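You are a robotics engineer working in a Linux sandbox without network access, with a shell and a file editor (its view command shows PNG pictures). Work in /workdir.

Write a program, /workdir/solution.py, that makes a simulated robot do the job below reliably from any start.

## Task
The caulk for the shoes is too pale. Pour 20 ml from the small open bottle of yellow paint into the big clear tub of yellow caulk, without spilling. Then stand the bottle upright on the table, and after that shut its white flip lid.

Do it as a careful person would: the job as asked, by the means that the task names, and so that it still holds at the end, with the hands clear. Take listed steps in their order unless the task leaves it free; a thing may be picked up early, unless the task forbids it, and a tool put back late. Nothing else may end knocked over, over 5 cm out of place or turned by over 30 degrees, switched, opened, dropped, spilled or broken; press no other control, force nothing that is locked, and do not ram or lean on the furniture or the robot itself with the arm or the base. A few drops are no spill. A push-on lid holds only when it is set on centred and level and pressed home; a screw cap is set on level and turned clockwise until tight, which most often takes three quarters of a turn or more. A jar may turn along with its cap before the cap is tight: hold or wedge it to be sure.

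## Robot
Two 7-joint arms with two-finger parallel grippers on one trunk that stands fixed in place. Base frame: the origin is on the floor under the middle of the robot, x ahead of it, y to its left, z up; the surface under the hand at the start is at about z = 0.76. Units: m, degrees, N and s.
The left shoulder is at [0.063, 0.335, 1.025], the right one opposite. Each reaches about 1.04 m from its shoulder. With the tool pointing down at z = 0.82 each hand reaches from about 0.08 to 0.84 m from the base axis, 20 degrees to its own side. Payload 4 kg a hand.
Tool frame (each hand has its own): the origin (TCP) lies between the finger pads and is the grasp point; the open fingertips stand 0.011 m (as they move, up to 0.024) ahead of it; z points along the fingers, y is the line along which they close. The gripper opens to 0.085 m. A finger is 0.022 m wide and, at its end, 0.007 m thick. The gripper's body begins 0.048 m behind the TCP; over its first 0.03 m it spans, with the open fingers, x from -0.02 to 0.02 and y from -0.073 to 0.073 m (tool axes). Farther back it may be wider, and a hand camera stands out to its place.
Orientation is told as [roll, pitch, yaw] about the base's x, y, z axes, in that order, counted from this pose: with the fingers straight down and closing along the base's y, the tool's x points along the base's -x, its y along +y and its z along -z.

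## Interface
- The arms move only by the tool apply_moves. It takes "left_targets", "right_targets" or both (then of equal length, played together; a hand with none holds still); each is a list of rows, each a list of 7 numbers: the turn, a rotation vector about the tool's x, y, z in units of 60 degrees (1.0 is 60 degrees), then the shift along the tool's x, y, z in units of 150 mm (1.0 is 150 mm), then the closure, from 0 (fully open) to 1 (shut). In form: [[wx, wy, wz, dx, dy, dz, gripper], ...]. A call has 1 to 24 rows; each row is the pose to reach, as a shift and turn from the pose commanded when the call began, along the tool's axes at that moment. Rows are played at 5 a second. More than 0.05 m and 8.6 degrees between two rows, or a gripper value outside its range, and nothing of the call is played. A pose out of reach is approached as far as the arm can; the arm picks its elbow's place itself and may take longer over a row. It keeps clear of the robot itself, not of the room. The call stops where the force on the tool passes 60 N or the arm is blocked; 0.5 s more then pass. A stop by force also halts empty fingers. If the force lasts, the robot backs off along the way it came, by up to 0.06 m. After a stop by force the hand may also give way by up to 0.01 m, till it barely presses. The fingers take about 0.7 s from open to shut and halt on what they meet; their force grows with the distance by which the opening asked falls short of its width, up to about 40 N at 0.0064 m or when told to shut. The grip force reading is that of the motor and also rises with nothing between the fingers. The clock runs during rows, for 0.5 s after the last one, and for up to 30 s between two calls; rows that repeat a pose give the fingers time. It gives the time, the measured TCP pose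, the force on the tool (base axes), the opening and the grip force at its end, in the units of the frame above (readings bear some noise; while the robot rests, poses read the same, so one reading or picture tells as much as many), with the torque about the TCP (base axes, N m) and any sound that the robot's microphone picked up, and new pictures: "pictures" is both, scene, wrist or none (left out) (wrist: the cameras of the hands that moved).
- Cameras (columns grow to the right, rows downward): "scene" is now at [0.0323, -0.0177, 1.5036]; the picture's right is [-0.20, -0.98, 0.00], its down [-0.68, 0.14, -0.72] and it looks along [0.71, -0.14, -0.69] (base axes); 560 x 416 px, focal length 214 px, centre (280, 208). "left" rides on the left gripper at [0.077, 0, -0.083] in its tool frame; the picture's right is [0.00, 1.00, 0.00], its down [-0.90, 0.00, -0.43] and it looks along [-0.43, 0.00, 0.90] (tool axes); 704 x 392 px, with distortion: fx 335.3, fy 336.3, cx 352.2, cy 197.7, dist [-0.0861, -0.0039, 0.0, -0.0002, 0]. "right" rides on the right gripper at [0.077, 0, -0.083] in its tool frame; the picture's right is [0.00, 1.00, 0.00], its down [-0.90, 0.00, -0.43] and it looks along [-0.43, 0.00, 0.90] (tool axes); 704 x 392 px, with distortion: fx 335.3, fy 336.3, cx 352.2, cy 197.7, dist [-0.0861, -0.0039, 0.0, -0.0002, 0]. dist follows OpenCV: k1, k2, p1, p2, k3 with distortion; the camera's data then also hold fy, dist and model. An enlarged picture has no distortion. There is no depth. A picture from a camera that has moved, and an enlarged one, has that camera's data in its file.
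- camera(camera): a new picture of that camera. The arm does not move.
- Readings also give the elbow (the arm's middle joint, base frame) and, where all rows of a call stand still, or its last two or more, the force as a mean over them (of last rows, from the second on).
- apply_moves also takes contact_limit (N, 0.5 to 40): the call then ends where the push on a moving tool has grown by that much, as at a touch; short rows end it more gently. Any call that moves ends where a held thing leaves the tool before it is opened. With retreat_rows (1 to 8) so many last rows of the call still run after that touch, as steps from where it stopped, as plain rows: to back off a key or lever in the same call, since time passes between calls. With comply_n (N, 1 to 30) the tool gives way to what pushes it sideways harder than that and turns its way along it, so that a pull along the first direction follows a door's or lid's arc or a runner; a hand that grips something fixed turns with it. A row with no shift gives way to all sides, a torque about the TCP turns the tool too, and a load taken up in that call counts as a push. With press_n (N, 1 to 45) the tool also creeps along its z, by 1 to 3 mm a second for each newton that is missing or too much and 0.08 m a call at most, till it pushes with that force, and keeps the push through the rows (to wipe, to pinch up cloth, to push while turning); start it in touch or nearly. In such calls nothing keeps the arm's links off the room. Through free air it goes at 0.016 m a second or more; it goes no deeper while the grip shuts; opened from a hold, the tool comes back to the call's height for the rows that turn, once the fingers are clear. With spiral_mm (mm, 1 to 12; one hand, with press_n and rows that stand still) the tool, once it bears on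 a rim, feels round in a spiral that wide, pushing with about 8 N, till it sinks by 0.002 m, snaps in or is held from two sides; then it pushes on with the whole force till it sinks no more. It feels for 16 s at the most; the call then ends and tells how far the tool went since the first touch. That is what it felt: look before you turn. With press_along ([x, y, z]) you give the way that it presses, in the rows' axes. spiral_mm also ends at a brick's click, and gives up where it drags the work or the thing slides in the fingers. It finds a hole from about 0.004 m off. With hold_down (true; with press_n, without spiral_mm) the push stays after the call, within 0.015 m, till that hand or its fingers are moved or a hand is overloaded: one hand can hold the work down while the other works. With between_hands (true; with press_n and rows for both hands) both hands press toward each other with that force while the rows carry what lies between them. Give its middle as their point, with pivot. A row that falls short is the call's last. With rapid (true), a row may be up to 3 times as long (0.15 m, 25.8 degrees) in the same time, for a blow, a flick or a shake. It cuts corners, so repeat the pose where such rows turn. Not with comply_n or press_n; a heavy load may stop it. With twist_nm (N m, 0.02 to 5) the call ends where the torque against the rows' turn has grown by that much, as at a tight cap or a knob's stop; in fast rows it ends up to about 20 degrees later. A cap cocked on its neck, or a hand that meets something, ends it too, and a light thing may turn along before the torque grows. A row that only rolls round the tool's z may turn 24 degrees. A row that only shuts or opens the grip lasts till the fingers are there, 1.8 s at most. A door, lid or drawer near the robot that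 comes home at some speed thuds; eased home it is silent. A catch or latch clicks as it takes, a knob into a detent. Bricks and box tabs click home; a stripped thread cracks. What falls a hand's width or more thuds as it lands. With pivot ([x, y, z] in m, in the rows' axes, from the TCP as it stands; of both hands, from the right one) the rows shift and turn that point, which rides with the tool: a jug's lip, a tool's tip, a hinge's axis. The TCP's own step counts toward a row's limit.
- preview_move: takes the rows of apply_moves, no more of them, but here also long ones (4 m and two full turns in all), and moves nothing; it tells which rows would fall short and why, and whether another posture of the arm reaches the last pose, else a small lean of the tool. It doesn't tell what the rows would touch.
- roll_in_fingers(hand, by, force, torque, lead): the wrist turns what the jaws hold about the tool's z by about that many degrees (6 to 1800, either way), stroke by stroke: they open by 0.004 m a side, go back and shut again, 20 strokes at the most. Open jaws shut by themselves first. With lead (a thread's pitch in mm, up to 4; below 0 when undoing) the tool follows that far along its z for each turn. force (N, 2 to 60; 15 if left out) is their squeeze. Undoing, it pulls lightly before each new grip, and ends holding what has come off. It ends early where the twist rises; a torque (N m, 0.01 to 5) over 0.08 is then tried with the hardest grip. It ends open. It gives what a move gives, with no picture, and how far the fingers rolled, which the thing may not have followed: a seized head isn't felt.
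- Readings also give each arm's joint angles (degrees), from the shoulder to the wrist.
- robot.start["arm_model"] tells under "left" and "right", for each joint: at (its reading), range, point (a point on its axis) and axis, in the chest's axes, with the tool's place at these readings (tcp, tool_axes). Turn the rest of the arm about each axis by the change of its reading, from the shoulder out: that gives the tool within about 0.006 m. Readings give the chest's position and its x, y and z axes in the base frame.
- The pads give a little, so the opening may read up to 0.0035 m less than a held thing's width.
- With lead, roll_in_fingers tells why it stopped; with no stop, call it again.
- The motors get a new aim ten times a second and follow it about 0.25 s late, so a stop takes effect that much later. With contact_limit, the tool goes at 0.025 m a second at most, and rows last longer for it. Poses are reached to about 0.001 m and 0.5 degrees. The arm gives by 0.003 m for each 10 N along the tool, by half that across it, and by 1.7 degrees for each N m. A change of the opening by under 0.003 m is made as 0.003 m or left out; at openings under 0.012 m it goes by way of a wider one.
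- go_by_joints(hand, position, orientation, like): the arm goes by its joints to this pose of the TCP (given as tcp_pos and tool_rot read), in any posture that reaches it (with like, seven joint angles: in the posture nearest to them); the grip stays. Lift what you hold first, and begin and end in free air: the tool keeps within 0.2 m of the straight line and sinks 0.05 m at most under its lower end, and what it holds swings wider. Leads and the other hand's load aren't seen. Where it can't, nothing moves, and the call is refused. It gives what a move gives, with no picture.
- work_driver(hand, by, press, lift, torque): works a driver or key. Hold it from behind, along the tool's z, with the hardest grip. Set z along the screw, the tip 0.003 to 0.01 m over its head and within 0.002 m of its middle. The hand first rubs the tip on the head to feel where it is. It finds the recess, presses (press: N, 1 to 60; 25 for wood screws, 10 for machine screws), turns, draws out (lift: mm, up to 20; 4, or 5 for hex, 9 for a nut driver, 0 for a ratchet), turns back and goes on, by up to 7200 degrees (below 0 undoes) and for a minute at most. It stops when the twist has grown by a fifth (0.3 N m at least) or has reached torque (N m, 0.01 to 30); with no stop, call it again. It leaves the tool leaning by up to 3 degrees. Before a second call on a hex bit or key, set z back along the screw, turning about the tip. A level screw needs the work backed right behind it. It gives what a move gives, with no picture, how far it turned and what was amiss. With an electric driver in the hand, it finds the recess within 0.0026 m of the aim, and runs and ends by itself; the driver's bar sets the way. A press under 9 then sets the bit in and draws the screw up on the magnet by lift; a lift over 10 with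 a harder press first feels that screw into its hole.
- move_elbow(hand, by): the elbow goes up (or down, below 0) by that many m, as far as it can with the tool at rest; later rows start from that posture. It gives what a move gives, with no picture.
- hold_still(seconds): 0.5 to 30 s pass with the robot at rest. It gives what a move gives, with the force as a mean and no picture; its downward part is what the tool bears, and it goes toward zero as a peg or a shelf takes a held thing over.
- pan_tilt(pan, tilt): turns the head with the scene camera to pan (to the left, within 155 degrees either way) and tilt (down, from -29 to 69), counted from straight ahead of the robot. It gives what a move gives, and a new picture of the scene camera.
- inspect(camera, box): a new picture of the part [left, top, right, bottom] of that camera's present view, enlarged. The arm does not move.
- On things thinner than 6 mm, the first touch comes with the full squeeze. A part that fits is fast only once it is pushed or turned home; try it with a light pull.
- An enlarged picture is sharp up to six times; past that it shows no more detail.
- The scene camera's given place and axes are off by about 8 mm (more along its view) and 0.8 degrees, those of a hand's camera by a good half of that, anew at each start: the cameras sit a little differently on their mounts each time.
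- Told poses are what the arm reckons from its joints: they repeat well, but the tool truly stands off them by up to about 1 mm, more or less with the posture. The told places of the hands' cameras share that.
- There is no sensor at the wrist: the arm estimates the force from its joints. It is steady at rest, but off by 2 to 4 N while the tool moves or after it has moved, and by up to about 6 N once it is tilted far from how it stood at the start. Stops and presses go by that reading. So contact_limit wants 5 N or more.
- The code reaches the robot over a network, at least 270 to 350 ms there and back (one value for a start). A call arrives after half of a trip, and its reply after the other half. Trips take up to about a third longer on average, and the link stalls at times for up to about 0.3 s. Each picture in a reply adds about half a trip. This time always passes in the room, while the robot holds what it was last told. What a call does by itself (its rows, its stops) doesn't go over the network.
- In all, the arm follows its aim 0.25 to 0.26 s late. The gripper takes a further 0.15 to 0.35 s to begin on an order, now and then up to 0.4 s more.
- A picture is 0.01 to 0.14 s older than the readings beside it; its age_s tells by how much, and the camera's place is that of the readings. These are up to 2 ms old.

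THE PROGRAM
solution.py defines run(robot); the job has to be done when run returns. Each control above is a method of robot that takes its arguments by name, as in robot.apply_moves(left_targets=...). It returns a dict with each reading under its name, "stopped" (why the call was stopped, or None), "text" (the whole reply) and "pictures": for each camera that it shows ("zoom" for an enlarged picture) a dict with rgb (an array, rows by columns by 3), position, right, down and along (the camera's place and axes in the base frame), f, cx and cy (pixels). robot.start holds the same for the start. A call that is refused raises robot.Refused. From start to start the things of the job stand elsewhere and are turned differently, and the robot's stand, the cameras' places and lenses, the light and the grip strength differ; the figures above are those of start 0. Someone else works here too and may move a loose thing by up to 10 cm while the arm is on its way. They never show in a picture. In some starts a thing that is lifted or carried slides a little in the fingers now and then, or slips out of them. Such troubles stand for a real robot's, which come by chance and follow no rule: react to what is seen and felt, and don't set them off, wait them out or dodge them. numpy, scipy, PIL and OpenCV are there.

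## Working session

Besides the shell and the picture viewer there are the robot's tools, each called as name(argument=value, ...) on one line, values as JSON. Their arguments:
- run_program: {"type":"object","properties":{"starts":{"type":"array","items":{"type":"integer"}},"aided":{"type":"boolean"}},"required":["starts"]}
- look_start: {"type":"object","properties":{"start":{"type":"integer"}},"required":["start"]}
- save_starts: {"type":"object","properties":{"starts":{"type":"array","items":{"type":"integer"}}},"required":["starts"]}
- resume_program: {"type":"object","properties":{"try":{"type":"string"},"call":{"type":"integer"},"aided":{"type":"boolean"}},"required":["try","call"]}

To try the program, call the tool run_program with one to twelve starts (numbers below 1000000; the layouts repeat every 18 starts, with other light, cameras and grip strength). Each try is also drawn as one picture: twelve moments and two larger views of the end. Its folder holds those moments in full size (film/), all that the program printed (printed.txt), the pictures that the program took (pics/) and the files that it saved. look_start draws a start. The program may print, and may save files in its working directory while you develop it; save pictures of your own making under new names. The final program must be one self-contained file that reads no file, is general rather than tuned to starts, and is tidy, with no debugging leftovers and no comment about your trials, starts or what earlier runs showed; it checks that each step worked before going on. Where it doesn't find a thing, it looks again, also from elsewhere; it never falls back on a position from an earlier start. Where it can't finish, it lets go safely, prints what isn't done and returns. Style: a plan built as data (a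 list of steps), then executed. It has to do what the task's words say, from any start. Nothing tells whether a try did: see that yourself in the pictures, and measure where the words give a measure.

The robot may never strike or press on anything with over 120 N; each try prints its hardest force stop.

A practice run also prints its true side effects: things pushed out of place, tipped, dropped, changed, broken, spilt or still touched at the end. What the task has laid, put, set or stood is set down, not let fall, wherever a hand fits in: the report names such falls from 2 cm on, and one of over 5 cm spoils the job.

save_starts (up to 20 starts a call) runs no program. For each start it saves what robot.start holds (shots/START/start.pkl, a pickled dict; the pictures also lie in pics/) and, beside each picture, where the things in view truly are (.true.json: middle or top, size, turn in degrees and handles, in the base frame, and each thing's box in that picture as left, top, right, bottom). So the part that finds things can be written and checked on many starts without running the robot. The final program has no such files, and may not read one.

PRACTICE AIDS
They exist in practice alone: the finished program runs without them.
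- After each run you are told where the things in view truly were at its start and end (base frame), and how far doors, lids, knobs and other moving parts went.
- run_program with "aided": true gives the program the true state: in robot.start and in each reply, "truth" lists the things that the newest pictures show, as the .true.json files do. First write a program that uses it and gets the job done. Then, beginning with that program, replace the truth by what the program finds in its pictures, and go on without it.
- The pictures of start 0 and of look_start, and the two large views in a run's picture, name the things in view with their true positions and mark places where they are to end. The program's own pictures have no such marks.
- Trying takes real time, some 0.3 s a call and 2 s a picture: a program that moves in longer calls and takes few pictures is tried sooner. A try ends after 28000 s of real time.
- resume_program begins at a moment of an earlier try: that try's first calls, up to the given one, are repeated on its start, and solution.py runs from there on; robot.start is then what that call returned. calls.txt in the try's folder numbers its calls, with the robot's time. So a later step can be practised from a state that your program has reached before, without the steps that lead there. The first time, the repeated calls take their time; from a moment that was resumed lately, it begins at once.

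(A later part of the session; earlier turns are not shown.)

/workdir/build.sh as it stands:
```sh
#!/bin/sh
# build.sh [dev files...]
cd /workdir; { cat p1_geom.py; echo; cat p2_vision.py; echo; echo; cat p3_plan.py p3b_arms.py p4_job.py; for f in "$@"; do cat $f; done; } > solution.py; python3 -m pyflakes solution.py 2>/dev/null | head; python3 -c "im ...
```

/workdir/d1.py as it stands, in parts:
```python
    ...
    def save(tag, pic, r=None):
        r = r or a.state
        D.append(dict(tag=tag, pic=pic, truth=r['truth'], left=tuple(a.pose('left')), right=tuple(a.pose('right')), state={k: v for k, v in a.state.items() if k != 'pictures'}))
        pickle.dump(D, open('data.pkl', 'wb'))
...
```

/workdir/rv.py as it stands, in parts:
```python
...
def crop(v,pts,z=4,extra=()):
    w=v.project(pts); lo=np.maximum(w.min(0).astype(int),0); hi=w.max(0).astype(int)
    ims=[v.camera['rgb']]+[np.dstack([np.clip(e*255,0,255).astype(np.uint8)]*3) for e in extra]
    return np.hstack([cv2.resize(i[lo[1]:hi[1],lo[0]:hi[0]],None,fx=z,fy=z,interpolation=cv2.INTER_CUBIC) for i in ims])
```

View /tmp/m.png

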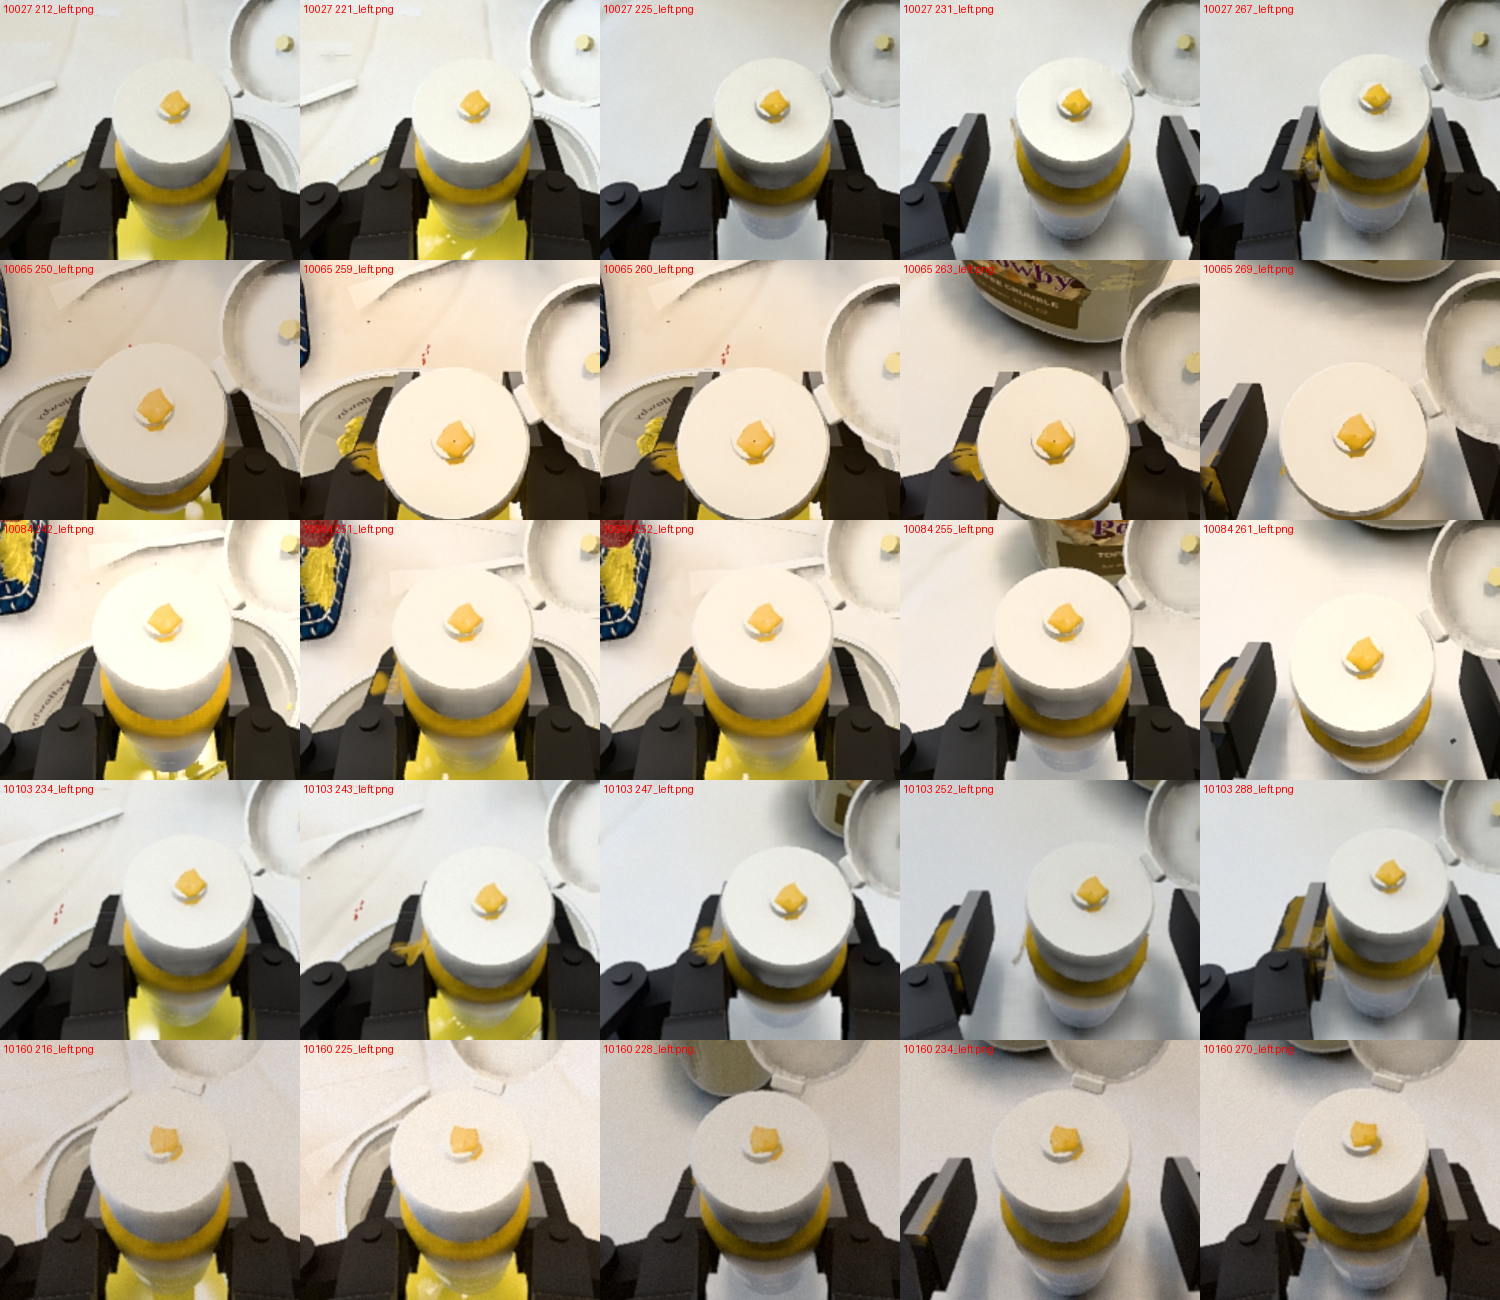

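```bash
cd /workdir && cp p4_job_036.bak p4_job.py && ./build.sh && cmp solution.py final_036.py && cmp solution.py runs/036_start9003/solution.py && echo restored && python3 - <<'EOF'
import glob
from PIL import Image, ImageDraw
d='runs/040_start10065'
fs=sorted(glob.glob(d+'/pics/*.png'))
last_right=max(i for i,f in enumerate(fs) if f.endswith('right.png'))
sel=[f for f in fs[:last_right] if f.endswith('left.png')][-12:]+[f for f in fs[last_right:] if f.endswith('left.png')][:6]
W=Image.new('RGB',(6*220,3*200))
for k,f in enumerate(sel):
    im=Image.open(f).convert('RGB').crop((190,92,520,392)).resize((220,200))
    ImageDraw.Draw(im).text((3,3),f[-12:],fill=(255,0,0))
    W.paste(im,(220*(k%6),200*(k//6)))
W.save('/tmp/m.png')
print([s%18 for s in (11010,11029,11048,11067,11086,11105,11124,11145,11166,11187,11207,11227)])
EOF
```

```text
restored
[12, 13, 14, 15, 16, 17, 0, 3, 6, 9, 11, 13]
```

View /tmp/m.png

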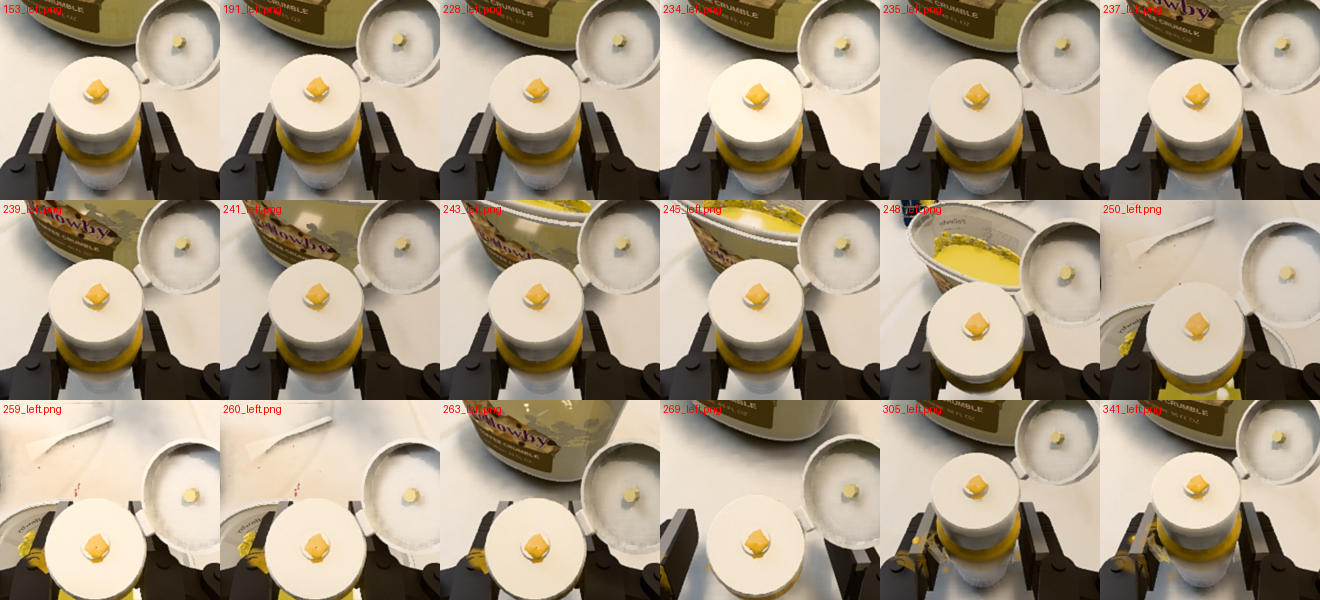

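run_program(starts=[11010,11029,11048,11067,11086,11105,11124,11145,11166,11187,11207,11227])

```text
start 11010: the program ran to its end; ended at 514 s after 378 calls; force stops 0; side effects: none; picture: runs/041_start11010/film.png
truly, at the start (base frame, m): paint bottle middle [0.765, -0.063, 0.811], turned 11.0 degrees; ice cream tub middle [0.432, -0.073, 0.828], turned 86.0 degrees; craft table top [0.71, -0.075, 0.76], turned -90.0 degrees; flip lid middle [0.76, -0.038, 0.872], turned to 128.0 degrees (shut 0.0, open 150.0); gun trigger middle [0.643, 0.265, 0.779], turned to -0.0 degrees (shut 0.0, open 42.0); release tab middle [0.643, 0.339, 0.789], turned to -0.0 degrees (shut 0.0, open 10.0); caulking gun middle [0.701, 0.235, 0.782], turned -43.0 degrees; plunger rod middle [0.662, 0.323, 0.789], slid to 0.1072 (shut 0.0, open 0.2); plastic spatula middle [0.62, -0.283, 0.764], turned 27.0 degrees
truly, at the end (base frame, m): paint bottle middle [0.597, 0.099, 0.811], turned 132.0 degrees; ice cream tub middle [0.432, -0.073, 0.828], turned 85.0 degrees; craft table top [0.71, -0.075, 0.76], turned -90.0 degrees; flip lid middle [0.598, 0.099, 0.865], turned to -0.0 degrees (shut 0.0, open 150.0); gun trigger middle [0.643, 0.265, 0.779], turned to -0.0 degrees (shut 0.0, open 42.0); caulking gun middle [0.701, 0.235, 0.782], turned -43.0 degrees; plunger rod middle [0.662, 0.323, 0.789], slid to 0.1072 (shut 0.0, open 0.2); release tab middle [0.643, 0.339, 0.789], turned to -0.0 degrees (shut 0.0, open 10.0); half-used caulk cartridge middle [0.784, 0.205, 0.788], turned -43.0 degrees; shoe strap middle [0.795, -0.246, 0.892], turned to -58.0 degrees (shut -58.0, open 70.0); clear square lid middle [0.86, 0.03, 0.763], turned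 -68.0 degrees
truly, parts that move: flip lid turns from 0 (shut) to 150 (open) degrees: 128 at the start, -0 to 128.7 on the way, -0 at the end; gun trigger turns from 0 (shut) to 42 (open) degrees: -0 at the start, -0 to -0 on the way, -0 at the end; release tab turns from 0 (shut) to 10 (open) degrees: -0 at the start, -0 to -0 on the way, -0 at the end; plunger rod slides from 0 (shut) to 200 (open) mm: 107.2 at the start, 107.2 to 107.2 on the way, 107.2 at the end; shoe strap turns from -58 (shut) to 70 (open) degrees: -58 at the start, -58 to -58 on the way, -58 at the end; shoe strap turns from -58 (shut) to 70 (open) degrees: -58 at the start, -58 to -58 on the way, -58 at the end; shoe strap turns from -58 (shut) to 70 (open) degrees: -58 at the start, -58 to -58 on the way, -58 at the end
Poured 20.0 ml, by weight.
The bottle stands upright with its lid shut.

start 11029: the program ran to its end; ended at 623 s after 443 calls; force stops 0; side effects: none; picture: runs/041_start11029/film.png
truly, at the start (base frame, m): paint bottle middle [0.8, -0.006, 0.811], turned 101.0 degrees; ice cream tub middle [0.474, 0.075, 0.828], turned -75.0 degrees; craft table top [0.76, -0.025, 0.76], turned -90.0 degrees; flip lid middle [0.775, -0.011, 0.872], turned to 128.0 degrees (shut 0.0, open 150.0); gun trigger middle [0.693, 0.315, 0.779], turned to -0.0 degrees (shut 0.0, open 42.0)
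truly, at the end (base frame, m): paint bottle middle [0.663, 0.094, 0.811], turned 132.0 degrees; ice cream tub middle [0.474, 0.075, 0.828], turned -75.0 degrees; craft table top [0.76, -0.025, 0.76], turned -90.0 degrees; flip lid middle [0.663, 0.094, 0.865], turned to -0.0 degrees (shut 0.0, open 150.0); gun trigger middle [0.693, 0.315, 0.779], turned to -0.0 degrees (shut 0.0, open 42.0); caulking gun middle [0.751, 0.285, 0.782], turned -43.0 degrees; half-used caulk cartridge middle [0.834, 0.255, 0.788], turned -44.0 degrees; plunger rod middle [0.712, 0.373, 0.789], slid to 0.1072 (shut 0.0, open 0.2); release tab middle [0.693, 0.389, 0.789], turned to -0.0 degrees (shut 0.0, open 10.0); shoe strap middle [0.845, -0.196, 0.892], turned to -58.0 degrees (shut -58.0, open 70.0); clear square lid middle [0.91, 0.08, 0.763], turned -68.0 degrees; plastic spatula middle [0.67, -0.233, 0.764], turned 27.0 degrees; caulked platform shoe middle [0.841, -0.187, 0.866], turned -66.0 degrees; plastic spoon middle [0.933, 0.125, 0.766], turned -20.0 degrees
truly, parts that move: flip lid turns from 0 (shut) to 150 (open) degrees: 128 at the start, -0 to 128.8 on the way, -0 at the end; gun trigger turns from 0 (shut) to 42 (open) degrees: -0 at the start, -0 to -0 on the way, -0 at the end; shoe strap turns from -58 (shut) to 70 (open) degrees: -58 at the start, -58 to -58 on the way, -58 at the end; release tab turns from 0 (shut) to 10 (open) degrees: -0 at the start, -0 to -0 on the way, -0 at the end; plunger rod slides from 0 (shut) to 200 (open) mm: 107.2 at the start, 107.2 to 107.2 on the way, 107.2 at the end
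Poured 20.1 ml, by weight.
The bottle stands upright with its lid shut.

start 11048: the program ran to its end; ended at 542 s after 372 calls; force stops 0; side effects: none; picture: runs/041_start11048/film.png
truly, at the start (base frame, m): paint bottle middle [0.514, 0.009, 0.811], turned 0.0 degrees; ice cream tub middle [0.328, -0.094, 0.828], turned -43.0 degrees; craft table top [0.66, -0.075, 0.76], turned -90.0 degrees; flip lid middle [0.514, 0.035, 0.872], turned to 128.0 degrees (shut 0.0, open 150.0); gun trigger middle [0.593, 0.265, 0.779], turned to -0.0 degrees (shut 0.0, open 42.0); release tab middle [0.593, 0.339, 0.789], turned to -0.0 degrees (shut 0.0, open 10.0); caulking gun middle [0.651, 0.235, 0.782], turned -43.0 degrees; plunger rod middle [0.612, 0.323, 0.789], slid to 0.1072 (shut 0.0, open 0.2); shoe strap middle [0.745, -0.246, 0.892], turned to -58.0 degrees (shut -58.0, open 70.0); plastic spatula middle [0.57, -0.283, 0.764], turned 27.0 degrees
truly, at the end (base frame, m): paint bottle middle [0.543, 0.087, 0.811], turned 133.0 degrees; ice cream tub middle [0.328, -0.094, 0.828], turned -43.0 degrees; craft table top [0.66, -0.075, 0.76], turned -90.0 degrees; flip lid middle [0.544, 0.087, 0.865], turned to -0.0 degrees (shut 0.0, open 150.0); gun trigger middle [0.593, 0.265, 0.779], turned to -0.0 degrees (shut 0.0, open 42.0); caulking gun middle [0.651, 0.235, 0.782], turned -43.0 degrees; plunger rod middle [0.612, 0.323, 0.789], slid to 0.1072 (shut 0.0, open 0.2); release tab middle [0.593, 0.339, 0.789], turned to -0.0 degrees (shut 0.0, open 10.0); half-used caulk cartridge middle [0.734, 0.205, 0.788], turned -43.0 degrees; shoe strap middle [0.745, -0.246, 0.892], turned to -58.0 degrees (shut -58.0, open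 70.0); clear square lid middle [0.81, 0.03, 0.763], turned -68.0 degrees
truly, parts that move: flip lid turns from 0 (shut) to 150 (open) degrees: 128 at the start, -0 to 128.6 on the way, -0 at the end; gun trigger turns from 0 (shut) to 42 (open) degrees: -0 at the start, -0 to -0 on the way, -0 at the end; release tab turns from 0 (shut) to 10 (open) degrees: -0 at the start, -0 to -0 on the way, -0 at the end; plunger rod slides from 0 (shut) to 200 (open) mm: 107.2 at the start, 107.2 to 107.2 on the way, 107.2 at the end; shoe strap turns from -58 (shut) to 70 (open) degrees: -58 at the start, -58 to -58 on the way, -58 at the end
Poured 19.8 ml, by weight.
The bottle stands upright with its lid shut.

start 11067: the program ran to its end; ended at 528 s after 361 calls; force stops 0; side effects: none; picture: runs/041_start11067/film.png
truly, at the start (base frame, m): paint bottle middle [0.685, 0.011, 0.811], turned 141.0 degrees; ice cream tub middle [0.544, -0.055, 0.828], turned 13.0 degrees; craft table top [0.71, -0.075, 0.76], turned -90.0 degrees; flip lid middle [0.669, -0.009, 0.872], turned to 128.0 degrees (shut 0.0, open 150.0)
truly, at the end (base frame, m): paint bottle middle [0.583, 0.138, 0.811], turned 132.0 degrees; ice cream tub middle [0.544, -0.055, 0.828], turned 13.0 degrees; craft table top [0.71, -0.075, 0.76], turned -90.0 degrees; flip lid middle [0.583, 0.139, 0.865], turned to -0.0 degrees (shut 0.0, open 150.0); gun trigger middle [0.643, 0.265, 0.779], turned to -0.0 degrees (shut 0.0, open 42.0); caulking gun middle [0.701, 0.235, 0.782], turned -43.0 degrees; plunger rod middle [0.662, 0.323, 0.789], slid to 0.1072 (shut 0.0, open 0.2); release tab middle [0.643, 0.339, 0.789], turned to -0.0 degrees (shut 0.0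, open 10.0); half-used caulk cartridge middle [0.784, 0.205, 0.788], turned -44.0 degrees; hot glue stick middle [0.712, 0.552, 0.843], turned -29.0 degrees; hot glue stick middle [0.7, 0.558, 0.843], turned -29.0 degrees
truly, parts that move: flip lid turns from 0 (shut) to 150 (open) degrees: 128 at the start, -0 to 128.8 on the way, -0 at the end; shoe strap turns from -58 (shut) to 70 (open) degrees: -58 at the start, -58 to -58 on the way, -58 at the end; release tab turns from 0 (shut) to 10 (open) degrees: -0 at the start, -0 to -0 on the way, -0 at the end; plunger rod slides from 0 (shut) to 200 (open) mm: 107.2 at the start, 107.2 to 107.2 on the way, 107.2 at the end; gun trigger turns from 0 (shut) to 42 (open) degrees: -0 at the start, -0 to -0 on the way, -0 at the end
Poured 19.8 ml, by weight.
The bottle stands upright with its lid shut.

start 11086: the program ran to its end; ended at 672 s after 429 calls; force stops 0; side effects: none; picture: runs/041_start11086/film.png
truly, at the start (base frame, m): paint bottle middle [0.711, -0.036, 0.811], turned -49.0 degrees; ice cream tub middle [0.49, -0.071, 0.828], turned -18.0 degrees; craft table top [0.66, -0.075, 0.76], turned -90.0 degrees; flip lid middle [0.73, -0.019, 0.872], turned to 128.0 degrees (shut 0.0, open 150.0); plastic spatula middle [0.57, -0.283, 0.764], turned 27.0 degrees; shoe strap middle [0.745, -0.246, 0.892], turned to -58.0 degrees (shut -58.0, open 70.0)
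truly, at the end (base frame, m): paint bottle middle [0.564, 0.088, 0.811], turned 177.0 degrees; ice cream tub middle [0.49, -0.071, 0.828], turned -18.0 degrees; craft table top [0.66, -0.075, 0.76], turned -90.0 degrees; flip lid middle [0.564, 0.088, 0.865], turned to -0.0 degrees (shut 0.0, open 150.0); gun trigger middle [0.593, 0.265, 0.779], turned to -0.0 degrees (shut 0.0, open 42.0); caulking gun middle [0.651, 0.235, 0.782], turned -43.0 degrees; plunger rod middle [0.612, 0.323, 0.789], slid to 0.1072 (shut 0.0, open 0.2); half-used caulk cartridge middle [0.734, 0.205, 0.788], turned -43.0 degrees; release tab middle [0.593, 0.339, 0.789], turned to -0.0 degrees (shut 0.0, open 10.0); caulked platform shoe middle [0.741, -0.237, 0.866], turned -66.0 degrees; clear square lid middle [0.81, 0.03, 0.763], turned -68.0 degrees; plastic spatula middle [0.57, -0.283, 0.764], turned 27.0 degrees; plastic spoon middle [0.833, 0.075, 0.766], turned -19.0 degrees; jar cap middle [0.917, -0.051, 0.825], turned -88.0 degrees
truly, parts that move: flip lid turns from 0 (shut) to 150 (open) degrees: 128 at the start, -0 to 128.8 on the way, -0 at the end; shoe strap turns from -58 (shut) to 70 (open) degrees: -58 at the start, -58 to -58 on the way, -58 at the end; release tab turns from 0 (shut) to 10 (open) degrees: -0 at the start, -0 to -0 on the way, -0 at the end; plunger rod slides from 0 (shut) to 200 (open) mm: 107.2 at the start, 107.2 to 107.2 on the way, 107.2 at the end; gun trigger turns from 0 (shut) to 42 (open) degrees: -0 at the start, -0 to -0 on the way, -0 at the end
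Could not bring the bottle to a clear spot yet: the bottle slid down to the table.
Poured 20.4 ml, by weight.
The bottle stands upright with its lid shut.

start 11105: the program ran to its end; ended at 559 s after 321 calls; force stops 0; side effects: none; picture: runs/041_start11105/film.png
truly, at the start (base frame, m): paint bottle middle [0.677, -0.058, 0.811], turned -42.0 degrees; ice cream tub middle [0.476, -0.075, 0.828], turned 148.0 degrees; craft table top [0.71, -0.075, 0.76], turned -90.0 degrees; flip lid middle [0.694, -0.039, 0.872], turned to 128.0 degrees (shut 0.0, open 150.0)
truly, at the end (base frame, m): paint bottle middle [0.52, 0.115, 0.811], turned 133.0 degrees; ice cream tub middle [0.476, -0.075, 0.828], turned 148.0 degrees; craft table top [0.71, -0.075, 0.76], turned -90.0 degrees; flip lid middle [0.52, 0.115, 0.865], turned to -0.0 degrees (shut 0.0, open 150.0); gun trigger middle [0.643, 0.265, 0.779], turned to -0.0 degrees (shut 0.0, open 42.0); caulking gun middle [0.701, 0.235, 0.782], turned -43.0 degrees; plunger rod middle [0.662, 0.323, 0.789], slid to 0.1072 (shut 0.0, open 0.2); release tab middle [0.643, 0.339, 0.789], turned to -0.0 degrees (shut 0.0, open 10.0); half-used caulk cartridge middle [0.784, 0.205, 0.788], turned -44.0 degrees
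truly, parts that move: flip lid turns from 0 (shut) to 150 (open) degrees: 128 at the start, -0 to 128.6 on the way, -0 at the end; shoe strap turns from -58 (shut) to 70 (open) degrees: -58 at the start, -58 to -58 on the way, -58 at the end; release tab turns from 0 (shut) to 10 (open) degrees: -0 at the start, -0 to -0 on the way, -0 at the end; plunger rod slides from 0 (shut) to 200 (open) mm: 107.2 at the start, 107.2 to 107.2 on the way, 107.2 at the end; gun trigger turns from 0 (shut) to 42 (open) degrees: -0 at the start, -0 to -0 on the way, -0 at the end
Poured 20.0 ml, by weight.
The bottle stands upright with its lid shut.

start 11124: the program ran to its end; ended at 494 s after 292 calls; force stops 0; side effects: none; picture: runs/041_start11124/film.png
truly, at the start (base frame, m): paint bottle middle [0.724, 0.074, 0.811], turned 16.0 degrees; ice cream tub middle [0.473, -0.16, 0.828], turned 104.0 degrees; craft table top [0.76, -0.025, 0.76], turned -90.0 degrees; flip lid middle [0.717, 0.099, 0.872], turned to 128.0 degrees (shut 0.0, open 150.0)
truly, at the end (base frame, m): paint bottle middle [0.553, 0.094, 0.811], turned 132.0 degrees; ice cream tub middle [0.473, -0.16, 0.828], turned 104.0 degrees; craft table top [0.76, -0.025, 0.76], turned -90.0 degrees; flip lid middle [0.553, 0.094, 0.865], turned to -0.0 degrees (shut 0.0, open 150.0); gun trigger middle [0.693, 0.315, 0.779], turned to -0.0 degrees (shut 0.0, open 42.0); caulking gun middle [0.751, 0.285, 0.782], turned -43.0 degrees; plunger rod middle [0.712, 0.373, 0.789], slid to 0.1072 (shut 0.0, open 0.2); release tab middle [0.693, 0.389, 0.789], turned to -0.0 degrees (shut 0.0, open 10.0); half-used caulk cartridge middle [0.834, 0.255, 0.788], turned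 -44.0 degrees
truly, parts that move: flip lid turns from 0 (shut) to 150 (open) degrees: 128 at the start, -0 to 128.7 on the way, -0 at the end; shoe strap turns from -58 (shut) to 70 (open) degrees: -58 at the start, -58 to -58 on the way, -58 at the end; release tab turns from 0 (shut) to 10 (open) degrees: -0 at the start, -0 to -0 on the way, -0 at the end; plunger rod slides from 0 (shut) to 200 (open) mm: 107.2 at the start, 107.2 to 107.2 on the way, 107.2 at the end; gun trigger turns from 0 (shut) to 42 (open) degrees: -0 at the start, -0 to -0 on the way, -0 at the end
Poured 19.4 ml, by weight.
The bottle stands upright with its lid shut.

start 11145: the program ran to its end; ended at 614 s after 420 calls; force stops 0; side effects: none; picture: runs/041_start11145/film.png
truly, at the start (base frame, m): paint bottle middle [0.744, 0.016, 0.811], turned 69.0 degrees; ice cream tub middle [0.575, -0.001, 0.828], turned 172.0 degrees; craft table top [0.71, -0.025, 0.76], turned -90.0 degrees; flip lid middle [0.72, 0.025, 0.872], turned to 128.0 degrees (shut 0.0, open 150.0); plastic spatula middle [0.62, -0.233, 0.764], turned 27.0 degrees; shoe strap middle [0.795, -0.196, 0.892], turned to -58.0 degrees (shut -58.0, open 70.0)
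truly, at the end (base frame, m): paint bottle middle [0.564, 0.168, 0.811], turned 132.0 degrees; ice cream tub middle [0.575, -0.001, 0.828], turned 172.0 degrees; craft table top [0.71, -0.025, 0.76], turned -90.0 degrees; flip lid middle [0.564, 0.168, 0.865], turned to -0.0 degrees (shut 0.0, open 150.0); gun trigger middle [0.643, 0.315, 0.779], turned to -0.0 degrees (shut 0.0, open 42.0); caulking gun middle [0.701, 0.285, 0.782], turned -43.0 degrees; plunger rod middle [0.662, 0.373, 0.789], slid to 0.1072 (shut 0.0, open 0.2); release tab middle [0.643, 0.389, 0.789], turned to -0.0 degrees (shut 0.0, open 10.0); half-used caulk cartridge middle [0.784, 0.255, 0.788], turned -43.0 degrees
truly, parts that move: flip lid turns from 0 (shut) to 150 (open) degrees: 128 at the start, -0 to 128.9 on the way, -0 at the end; shoe strap turns from -58 (shut) to 70 (open) degrees: -58 at the start, -58 to -58 on the way, -58 at the end; release tab turns from 0 (shut) to 10 (open) degrees: -0 at the start, -0 to -0 on the way, -0 at the end; plunger rod slides from 0 (shut) to 200 (open) mm: 107.2 at the start, 107.2 to 107.2 on the way, 107.2 at the end; gun trigger turns from 0 (shut) to 42 (open) degrees: -0 at the start, -0 to -0 on the way, -0 at the end
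Poured 19.7 ml, by weight.
The bottle stands upright with its lid shut.

start 11166: the program ran to its end; ended at 448 s after 267 calls; force stops 0; side effects: none; picture: runs/041_start11166/film.png
truly, at the start (base frame, m): paint bottle middle [0.663, 0.087, 0.811], turned 170.0 degrees; ice cream tub middle [0.353, 0.021, 0.828], turned -12.0 degrees; craft table top [0.71, -0.025, 0.76], turned -90.0 degrees; flip lid middle [0.659, 0.061, 0.872], turned to 128.0 degrees (shut 0.0, open 150.0); plastic spatula middle [0.62, -0.233, 0.764], turned 27.0 degrees; shoe strap middle [0.795, -0.196, 0.892], turned to -58.0 degrees (shut -58.0, open 70.0)
truly, at the end (base frame, m): paint bottle middle [0.683, 0.08, 0.811], turned 178.0 degrees; ice cream tub middle [0.353, 0.021, 0.828], turned -12.0 degrees; craft table top [0.71, -0.025, 0.76], turned -90.0 degrees; flip lid middle [0.683, 0.081, 0.865], turned to -0.0 degrees (shut 0.0, open 150.0); caulked platform shoe middle [0.791, -0.187, 0.866], turned -66.0 degrees; half-used caulk cartridge middle [0.784, 0.255, 0.788], turned -44.0 degrees; caulking gun middle [0.701, 0.285, 0.782], turned -43.0 degrees; gun trigger middle [0.643, 0.315, 0.779], turned to -0.0 degrees (shut 0.0, open 42.0); plunger rod middle [0.662, 0.373, 0.789], slid to 0.1072 (shut 0.0, open 0.2); clear square lid middle [0.86, 0.08, 0.763], turned -68.0 degrees; release tab middle [0.643, 0.389, 0.789], turned to -0.0 degrees (shut 0.0, open 10.0); jar cap middle [0.967, -0.002, 0.825], turned -88.0 degrees; plastic spatula middle [0.62, -0.233, 0.764], turned 27.0 degrees; plastic spoon middle [0.883, 0.125, 0.766], turned -20.0 degrees; square bead jar middle [0.967, -0.002, 0.794], turned -88.0 degrees
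truly, parts that move: flip lid turns from 0 (shut) to 150 (open) degrees: 128 at the start, -0 to 128.7 on the way, -0 at the end; shoe strap turns from -58 (shut) to 70 (open) degrees: -58 at the start, -58 to -58 on the way, -58 at the end; release tab turns from 0 (shut) to 10 (open) degrees: -0 at the start, -0 to -0 on the way, -0 at the end; plunger rod slides from 0 (shut) to 200 (open) mm: 107.2 at the start, 107.2 to 107.2 on the way, 107.2 at the end; gun trigger turns from 0 (shut) to 42 (open) degrees: -0 at the start, -0 to -0 on the way, -0 at the end
Poured 19.9 ml, by weight.
The bottle stands upright with its lid shut.

start 11187: the program ran to its end; ended at 702 s after 408 calls; force stops 0; side effects: none; picture: runs/041_start11187/film.png
truly, at the start (base frame, m): paint bottle middle [0.627, -0.084, 0.811], turned -6.0 degrees; ice cream tub middle [0.361, -0.121, 0.828], turned 126.0 degrees; craft table top [0.71, -0.125, 0.76], turned -90.0 degrees; flip lid middle [0.63, -0.058, 0.872], turned to 128.0 degrees (shut 0.0, open 150.0)
truly, at the end (base frame, m): paint bottle middle [0.516, 0.07, 0.811], turned 132.0 degrees; ice cream tub middle [0.361, -0.121, 0.828], turned 126.0 degrees; craft table top [0.71, -0.125, 0.76], turned -90.0 degrees; flip lid middle [0.517, 0.071, 0.865], turned to -0.0 degrees (shut 0.0, open 150.0); gun trigger middle [0.643, 0.215, 0.779], turned to -0.0 degrees (shut 0.0, open 42.0); caulking gun middle [0.701, 0.185, 0.782], turned -43.0 degrees; release tab middle [0.643, 0.289, 0.789], turned to -0.0 degrees (shut 0.0, open 10.0); plunger rod middle [0.662, 0.273, 0.789], slid to 0.1072 (shut 0.0, open 0.2); half-used caulk cartridge middle [0.784, 0.155, 0.788], turned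 -44.0 degrees
truly, parts that move: flip lid turns from 0 (shut) to 150 (open) degrees: 128 at the start, -0 to 128.2 on the way, -0 at the end; shoe strap turns from -58 (shut) to 70 (open) degrees: -58 at the start, -58 to -58 on the way, -58 at the end; release tab turns from 0 (shut) to 10 (open) degrees: -0 at the start, -0 to -0 on the way, -0 at the end; plunger rod slides from 0 (shut) to 200 (open) mm: 107.2 at the start, 107.2 to 107.2 on the way, 107.2 at the end; gun trigger turns from 0 (shut) to 42 (open) degrees: -0 at the start, -0 to -0 on the way, -0 at the end
Could not bring the bottle to a clear spot yet: the bottle slid down to the table.
Could not pour 20 ml into the tub yet: the bottle slid in the fingers.
Poured 19.6 ml, by weight.
The bottle stands upright with its lid shut.

start 11207: the program ran to its end; ended at 522 s after 331 calls; force stops 0; side effects: none; picture: runs/041_start11207/film.png
truly, at the start (base frame, m): paint bottle middle [0.763, 0.01, 0.811], turned 39.0 degrees; ice cream tub middle [0.449, -0.146, 0.828], turned -180.0 degrees; craft table top [0.76, -0.075, 0.76], turned -90.0 degrees; flip lid middle [0.747, 0.03, 0.872], turned to 128.0 degrees (shut 0.0, open 150.0)
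truly, at the end (base frame, m): paint bottle middle [0.563, 0.087, 0.811], turned 132.0 degrees; ice cream tub middle [0.449, -0.146, 0.828], turned -180.0 degrees; craft table top [0.76, -0.075, 0.76], turned -90.0 degrees; flip lid middle [0.564, 0.088, 0.865], turned to -0.0 degrees (shut 0.0, open 150.0); gun trigger middle [0.693, 0.265, 0.779], turned to -0.0 degrees (shut 0.0, open 42.0); caulking gun middle [0.751, 0.235, 0.782], turned -43.0 degrees; plunger rod middle [0.712, 0.323, 0.789], slid to 0.1072 (shut 0.0, open 0.2); release tab middle [0.693, 0.339, 0.789], turned to -0.0 degrees (shut 0.0, open 10.0); half-used caulk cartridge middle [0.834, 0.205, 0.788], turned -43.0 degrees
truly, parts that move: flip lid turns from 0 (shut) to 150 (open) degrees: 128 at the start, -0 to 128.8 on the way, -0 at the end; shoe strap turns from -58 (shut) to 70 (open) degrees: -58 at the start, -58 to -58 on the way, -58 at the end; release tab turns from 0 (shut) to 10 (open) degrees: -0 at the start, -0 to -0 on the way, -0 at the end; plunger rod slides from 0 (shut) to 200 (open) mm: 107.2 at the start, 107.2 to 107.2 on the way, 107.2 at the end; gun trigger turns from 0 (shut) to 42 (open) degrees: -0 at the start, -0 to -0 on the way, -0 at the end
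Poured 19.4 ml, by weight.
The bottle stands upright with its lid shut.

start 11227: the program ran to its end; ended at 451 s after 256 calls; force stops 0; side effects: none; picture: runs/041_start11227/film.png
truly, at the start (base frame, m): paint bottle middle [0.8, -0.006, 0.811], turned 101.0 degrees; ice cream tub middle [0.474, 0.075, 0.828], turned -75.0 degrees; craft table top [0.76, -0.025, 0.76], turned -90.0 degrees; flip lid middle [0.775, -0.011, 0.872], turned to 128.0 degrees (shut 0.0, open 150.0)
truly, at the end (base frame, m): paint bottle middle [0.663, 0.089, 0.811], turned 133.0 degrees; ice cream tub middle [0.474, 0.075, 0.828], turned -75.0 degrees; craft table top [0.76, -0.025, 0.76], turned -90.0 degrees; flip lid middle [0.663, 0.09, 0.865], turned to -0.0 degrees (shut 0.0, open 150.0); caulking gun middle [0.751, 0.285, 0.782], turned -43.0 degrees; gun trigger middle [0.693, 0.315, 0.779], turned to -0.0 degrees (shut 0.0, open 42.0); half-used caulk cartridge middle [0.834, 0.255, 0.788], turned -44.0 degrees; plunger rod middle [0.712, 0.373, 0.789], slid to 0.1072 (shut 0.0, open 0.2); release tab middle [0.693, 0.389, 0.789], turned to -0.0 degrees (shut 0.0, open 10.0); shoe strap middle [0.845, -0.196, 0.892], turned to -58.0 degrees (shut -58.0, open 70.0); clear square lid middle [0.91, 0.08, 0.763], turned -68.0 degrees; caulked platform shoe middle [0.841, -0.187, 0.866], turned -66.0 degrees; plastic spoon middle [0.933, 0.125, 0.766], turned -20.0 degrees; plastic spatula middle [0.67, -0.233, 0.764], turned 27.0 degrees
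truly, parts that move: flip lid turns from 0 (shut) to 150 (open) degrees: 128 at the start, -0 to 128.5 on the way, -0 at the end; shoe strap turns from -58 (shut) to 70 (open) degrees: -58 at the start, -58 to -58 on the way, -58 at the end; release tab turns from 0 (shut) to 10 (open) degrees: -0 at the start, -0 to -0 on the way, -0 at the end; plunger rod slides from 0 (shut) to 200 (open) mm: 107.2 at the start, 107.2 to 107.2 on the way, 107.2 at the end; gun trigger turns from 0 (shut) to 42 (open) degrees: -0 at the start, -0 to -0 on the way, -0 at the end
Poured 20.4 ml, by weight.
The bottle stands upright with its lid shut.
```

```bash
cd /workdir && cmp solution.py runs/041_start11187/solution.py && cmp solution.py final_036.py && echo "solution.py = tested file" && grep -n "truth\|open(\|imwrite\|\.save(\|pickle" solution.py; grep -h Poured runs/036_start*/printed.txt runs/041_start*/printed.txt | sort | sed -n '1p;$p'; grep -H "Could not\|Not done" runs/036_start*/printed.txt runs/041_start*/printed.txt; python3 - <<'EOF'
import glob
from PIL import Image, ImageDraw
dirs=sorted(glob.glob('runs/041_start*'))
W=Image.new('RGB',(400*4,300*3))
for k,d in enumerate(dirs):
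    f=sorted(glob.glob(d+'/pics/*_left.png'))[-1]
    im=Image.open(f).convert('RGB').crop((152,72,552,372))
    ImageDraw.Draw(im).text((3,3),d[-5:],fill=(255,0,0))
    W.paste(im,(400*(k%4),300*(k//4)))
W.save('/tmp/m.png')
EOF
```

```text
solution.py = tested file
Poured 19.1 ml, by weight.
Poured 20.4 ml, by weight.
runs/036_start9003/printed.txt:Could not pour 20 ml into the tub yet: the bottle slid in the fingers.
runs/041_start11086/printed.txt:Could not bring the bottle to a clear spot yet: the bottle slid down to the table.
runs/041_start11187/printed.txt:Could not bring the bottle to a clear spot yet: the bottle slid down to the table.
runs/041_start11187/printed.txt:Could not pour 20 ml into the tub yet: the bottle slid in the fingers.
```

View /tmp/m.png

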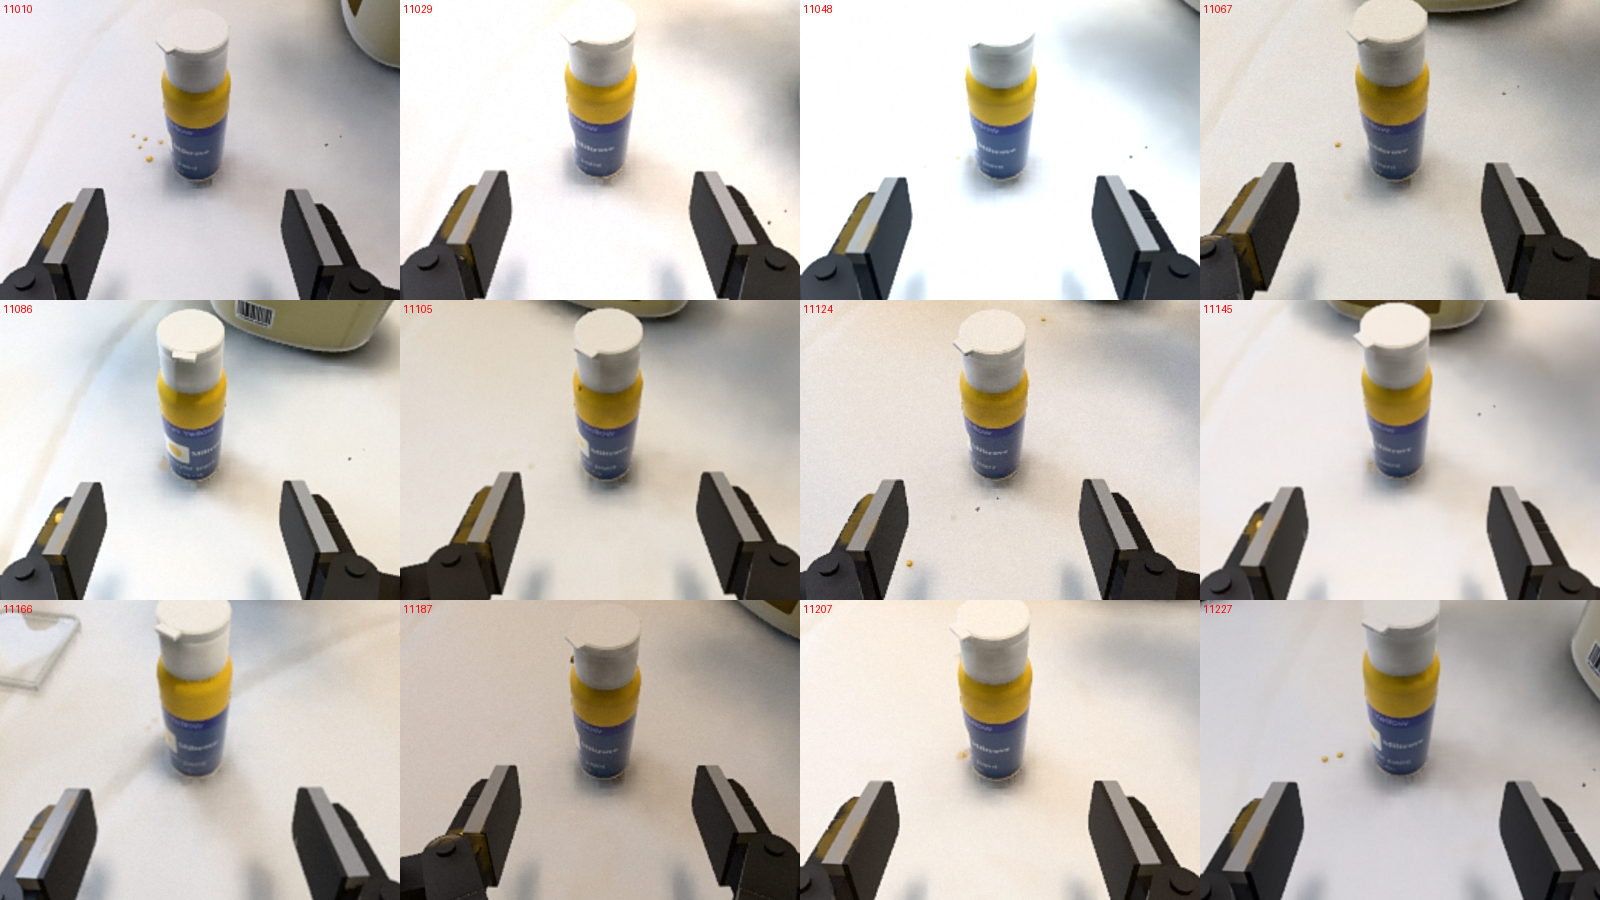

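View /workdir/runs/041_start11187/film.png

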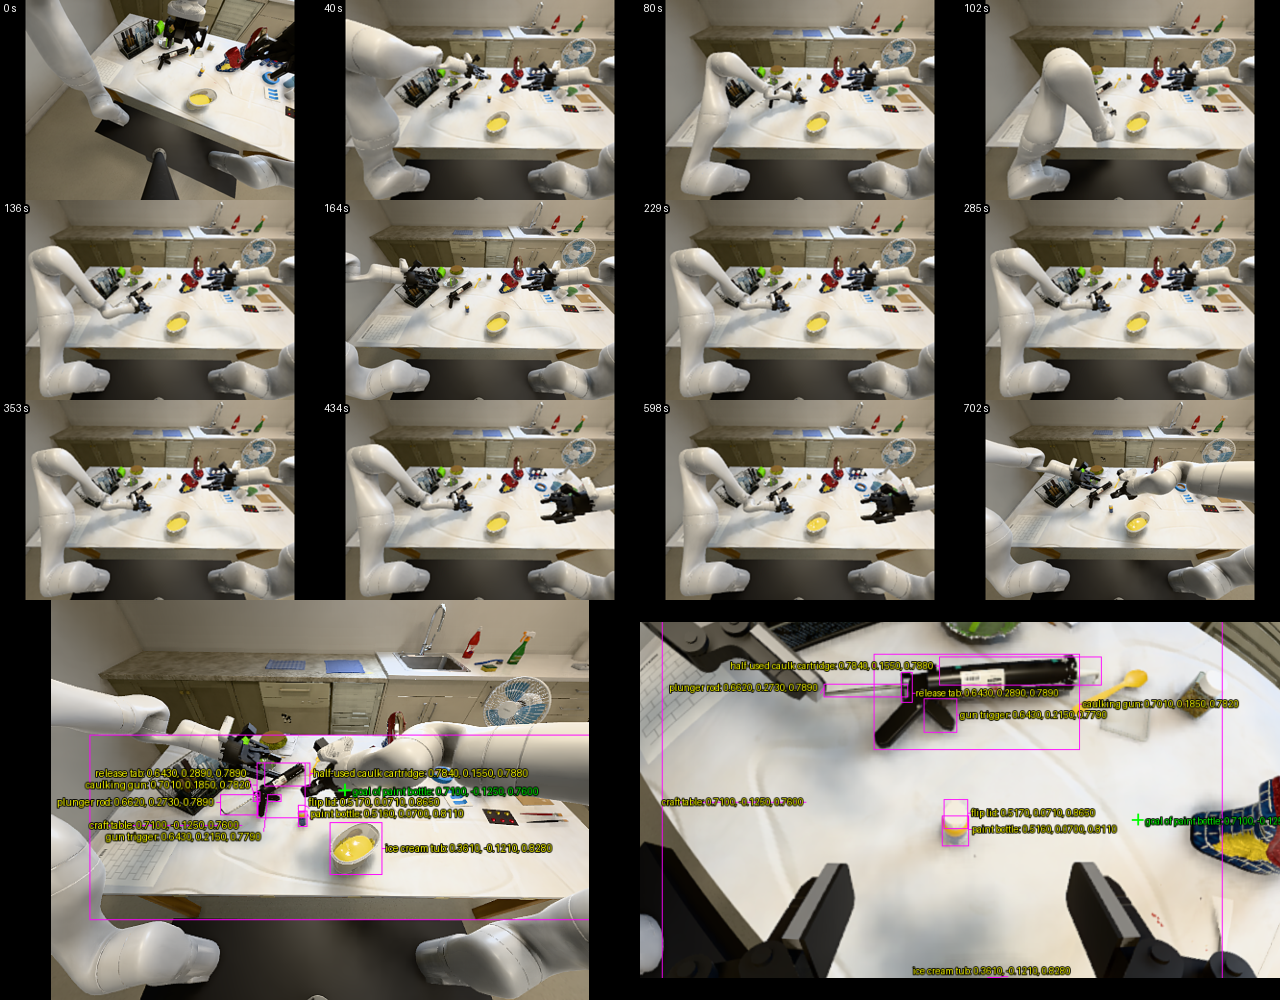

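```bash
cd /workdir && cat > ends.py <<'EOF'
import glob, sys
from PIL import Image, ImageDraw
dirs=sorted(glob.glob(f'runs/{sys.argv[1]}_start*'))
W=Image.new('RGB',(400*4,300*((len(dirs)+3)//4)))
for k,d in enumerate(dirs):
    f=sorted(glob.glob(d+'/pics/*_left.png'))[-1]
    im=Image.open(f).convert('RGB').crop((152,72,552,372))
    ImageDraw.Draw(im).text((3,3),d.split('start')[-1],fill=(255,0,0))
    W.paste(im,(400*(k%4),300*(k//4)))
W.save('/tmp/m.png')
EOF
python3 ends.py 036
```

```text
(no output)
```

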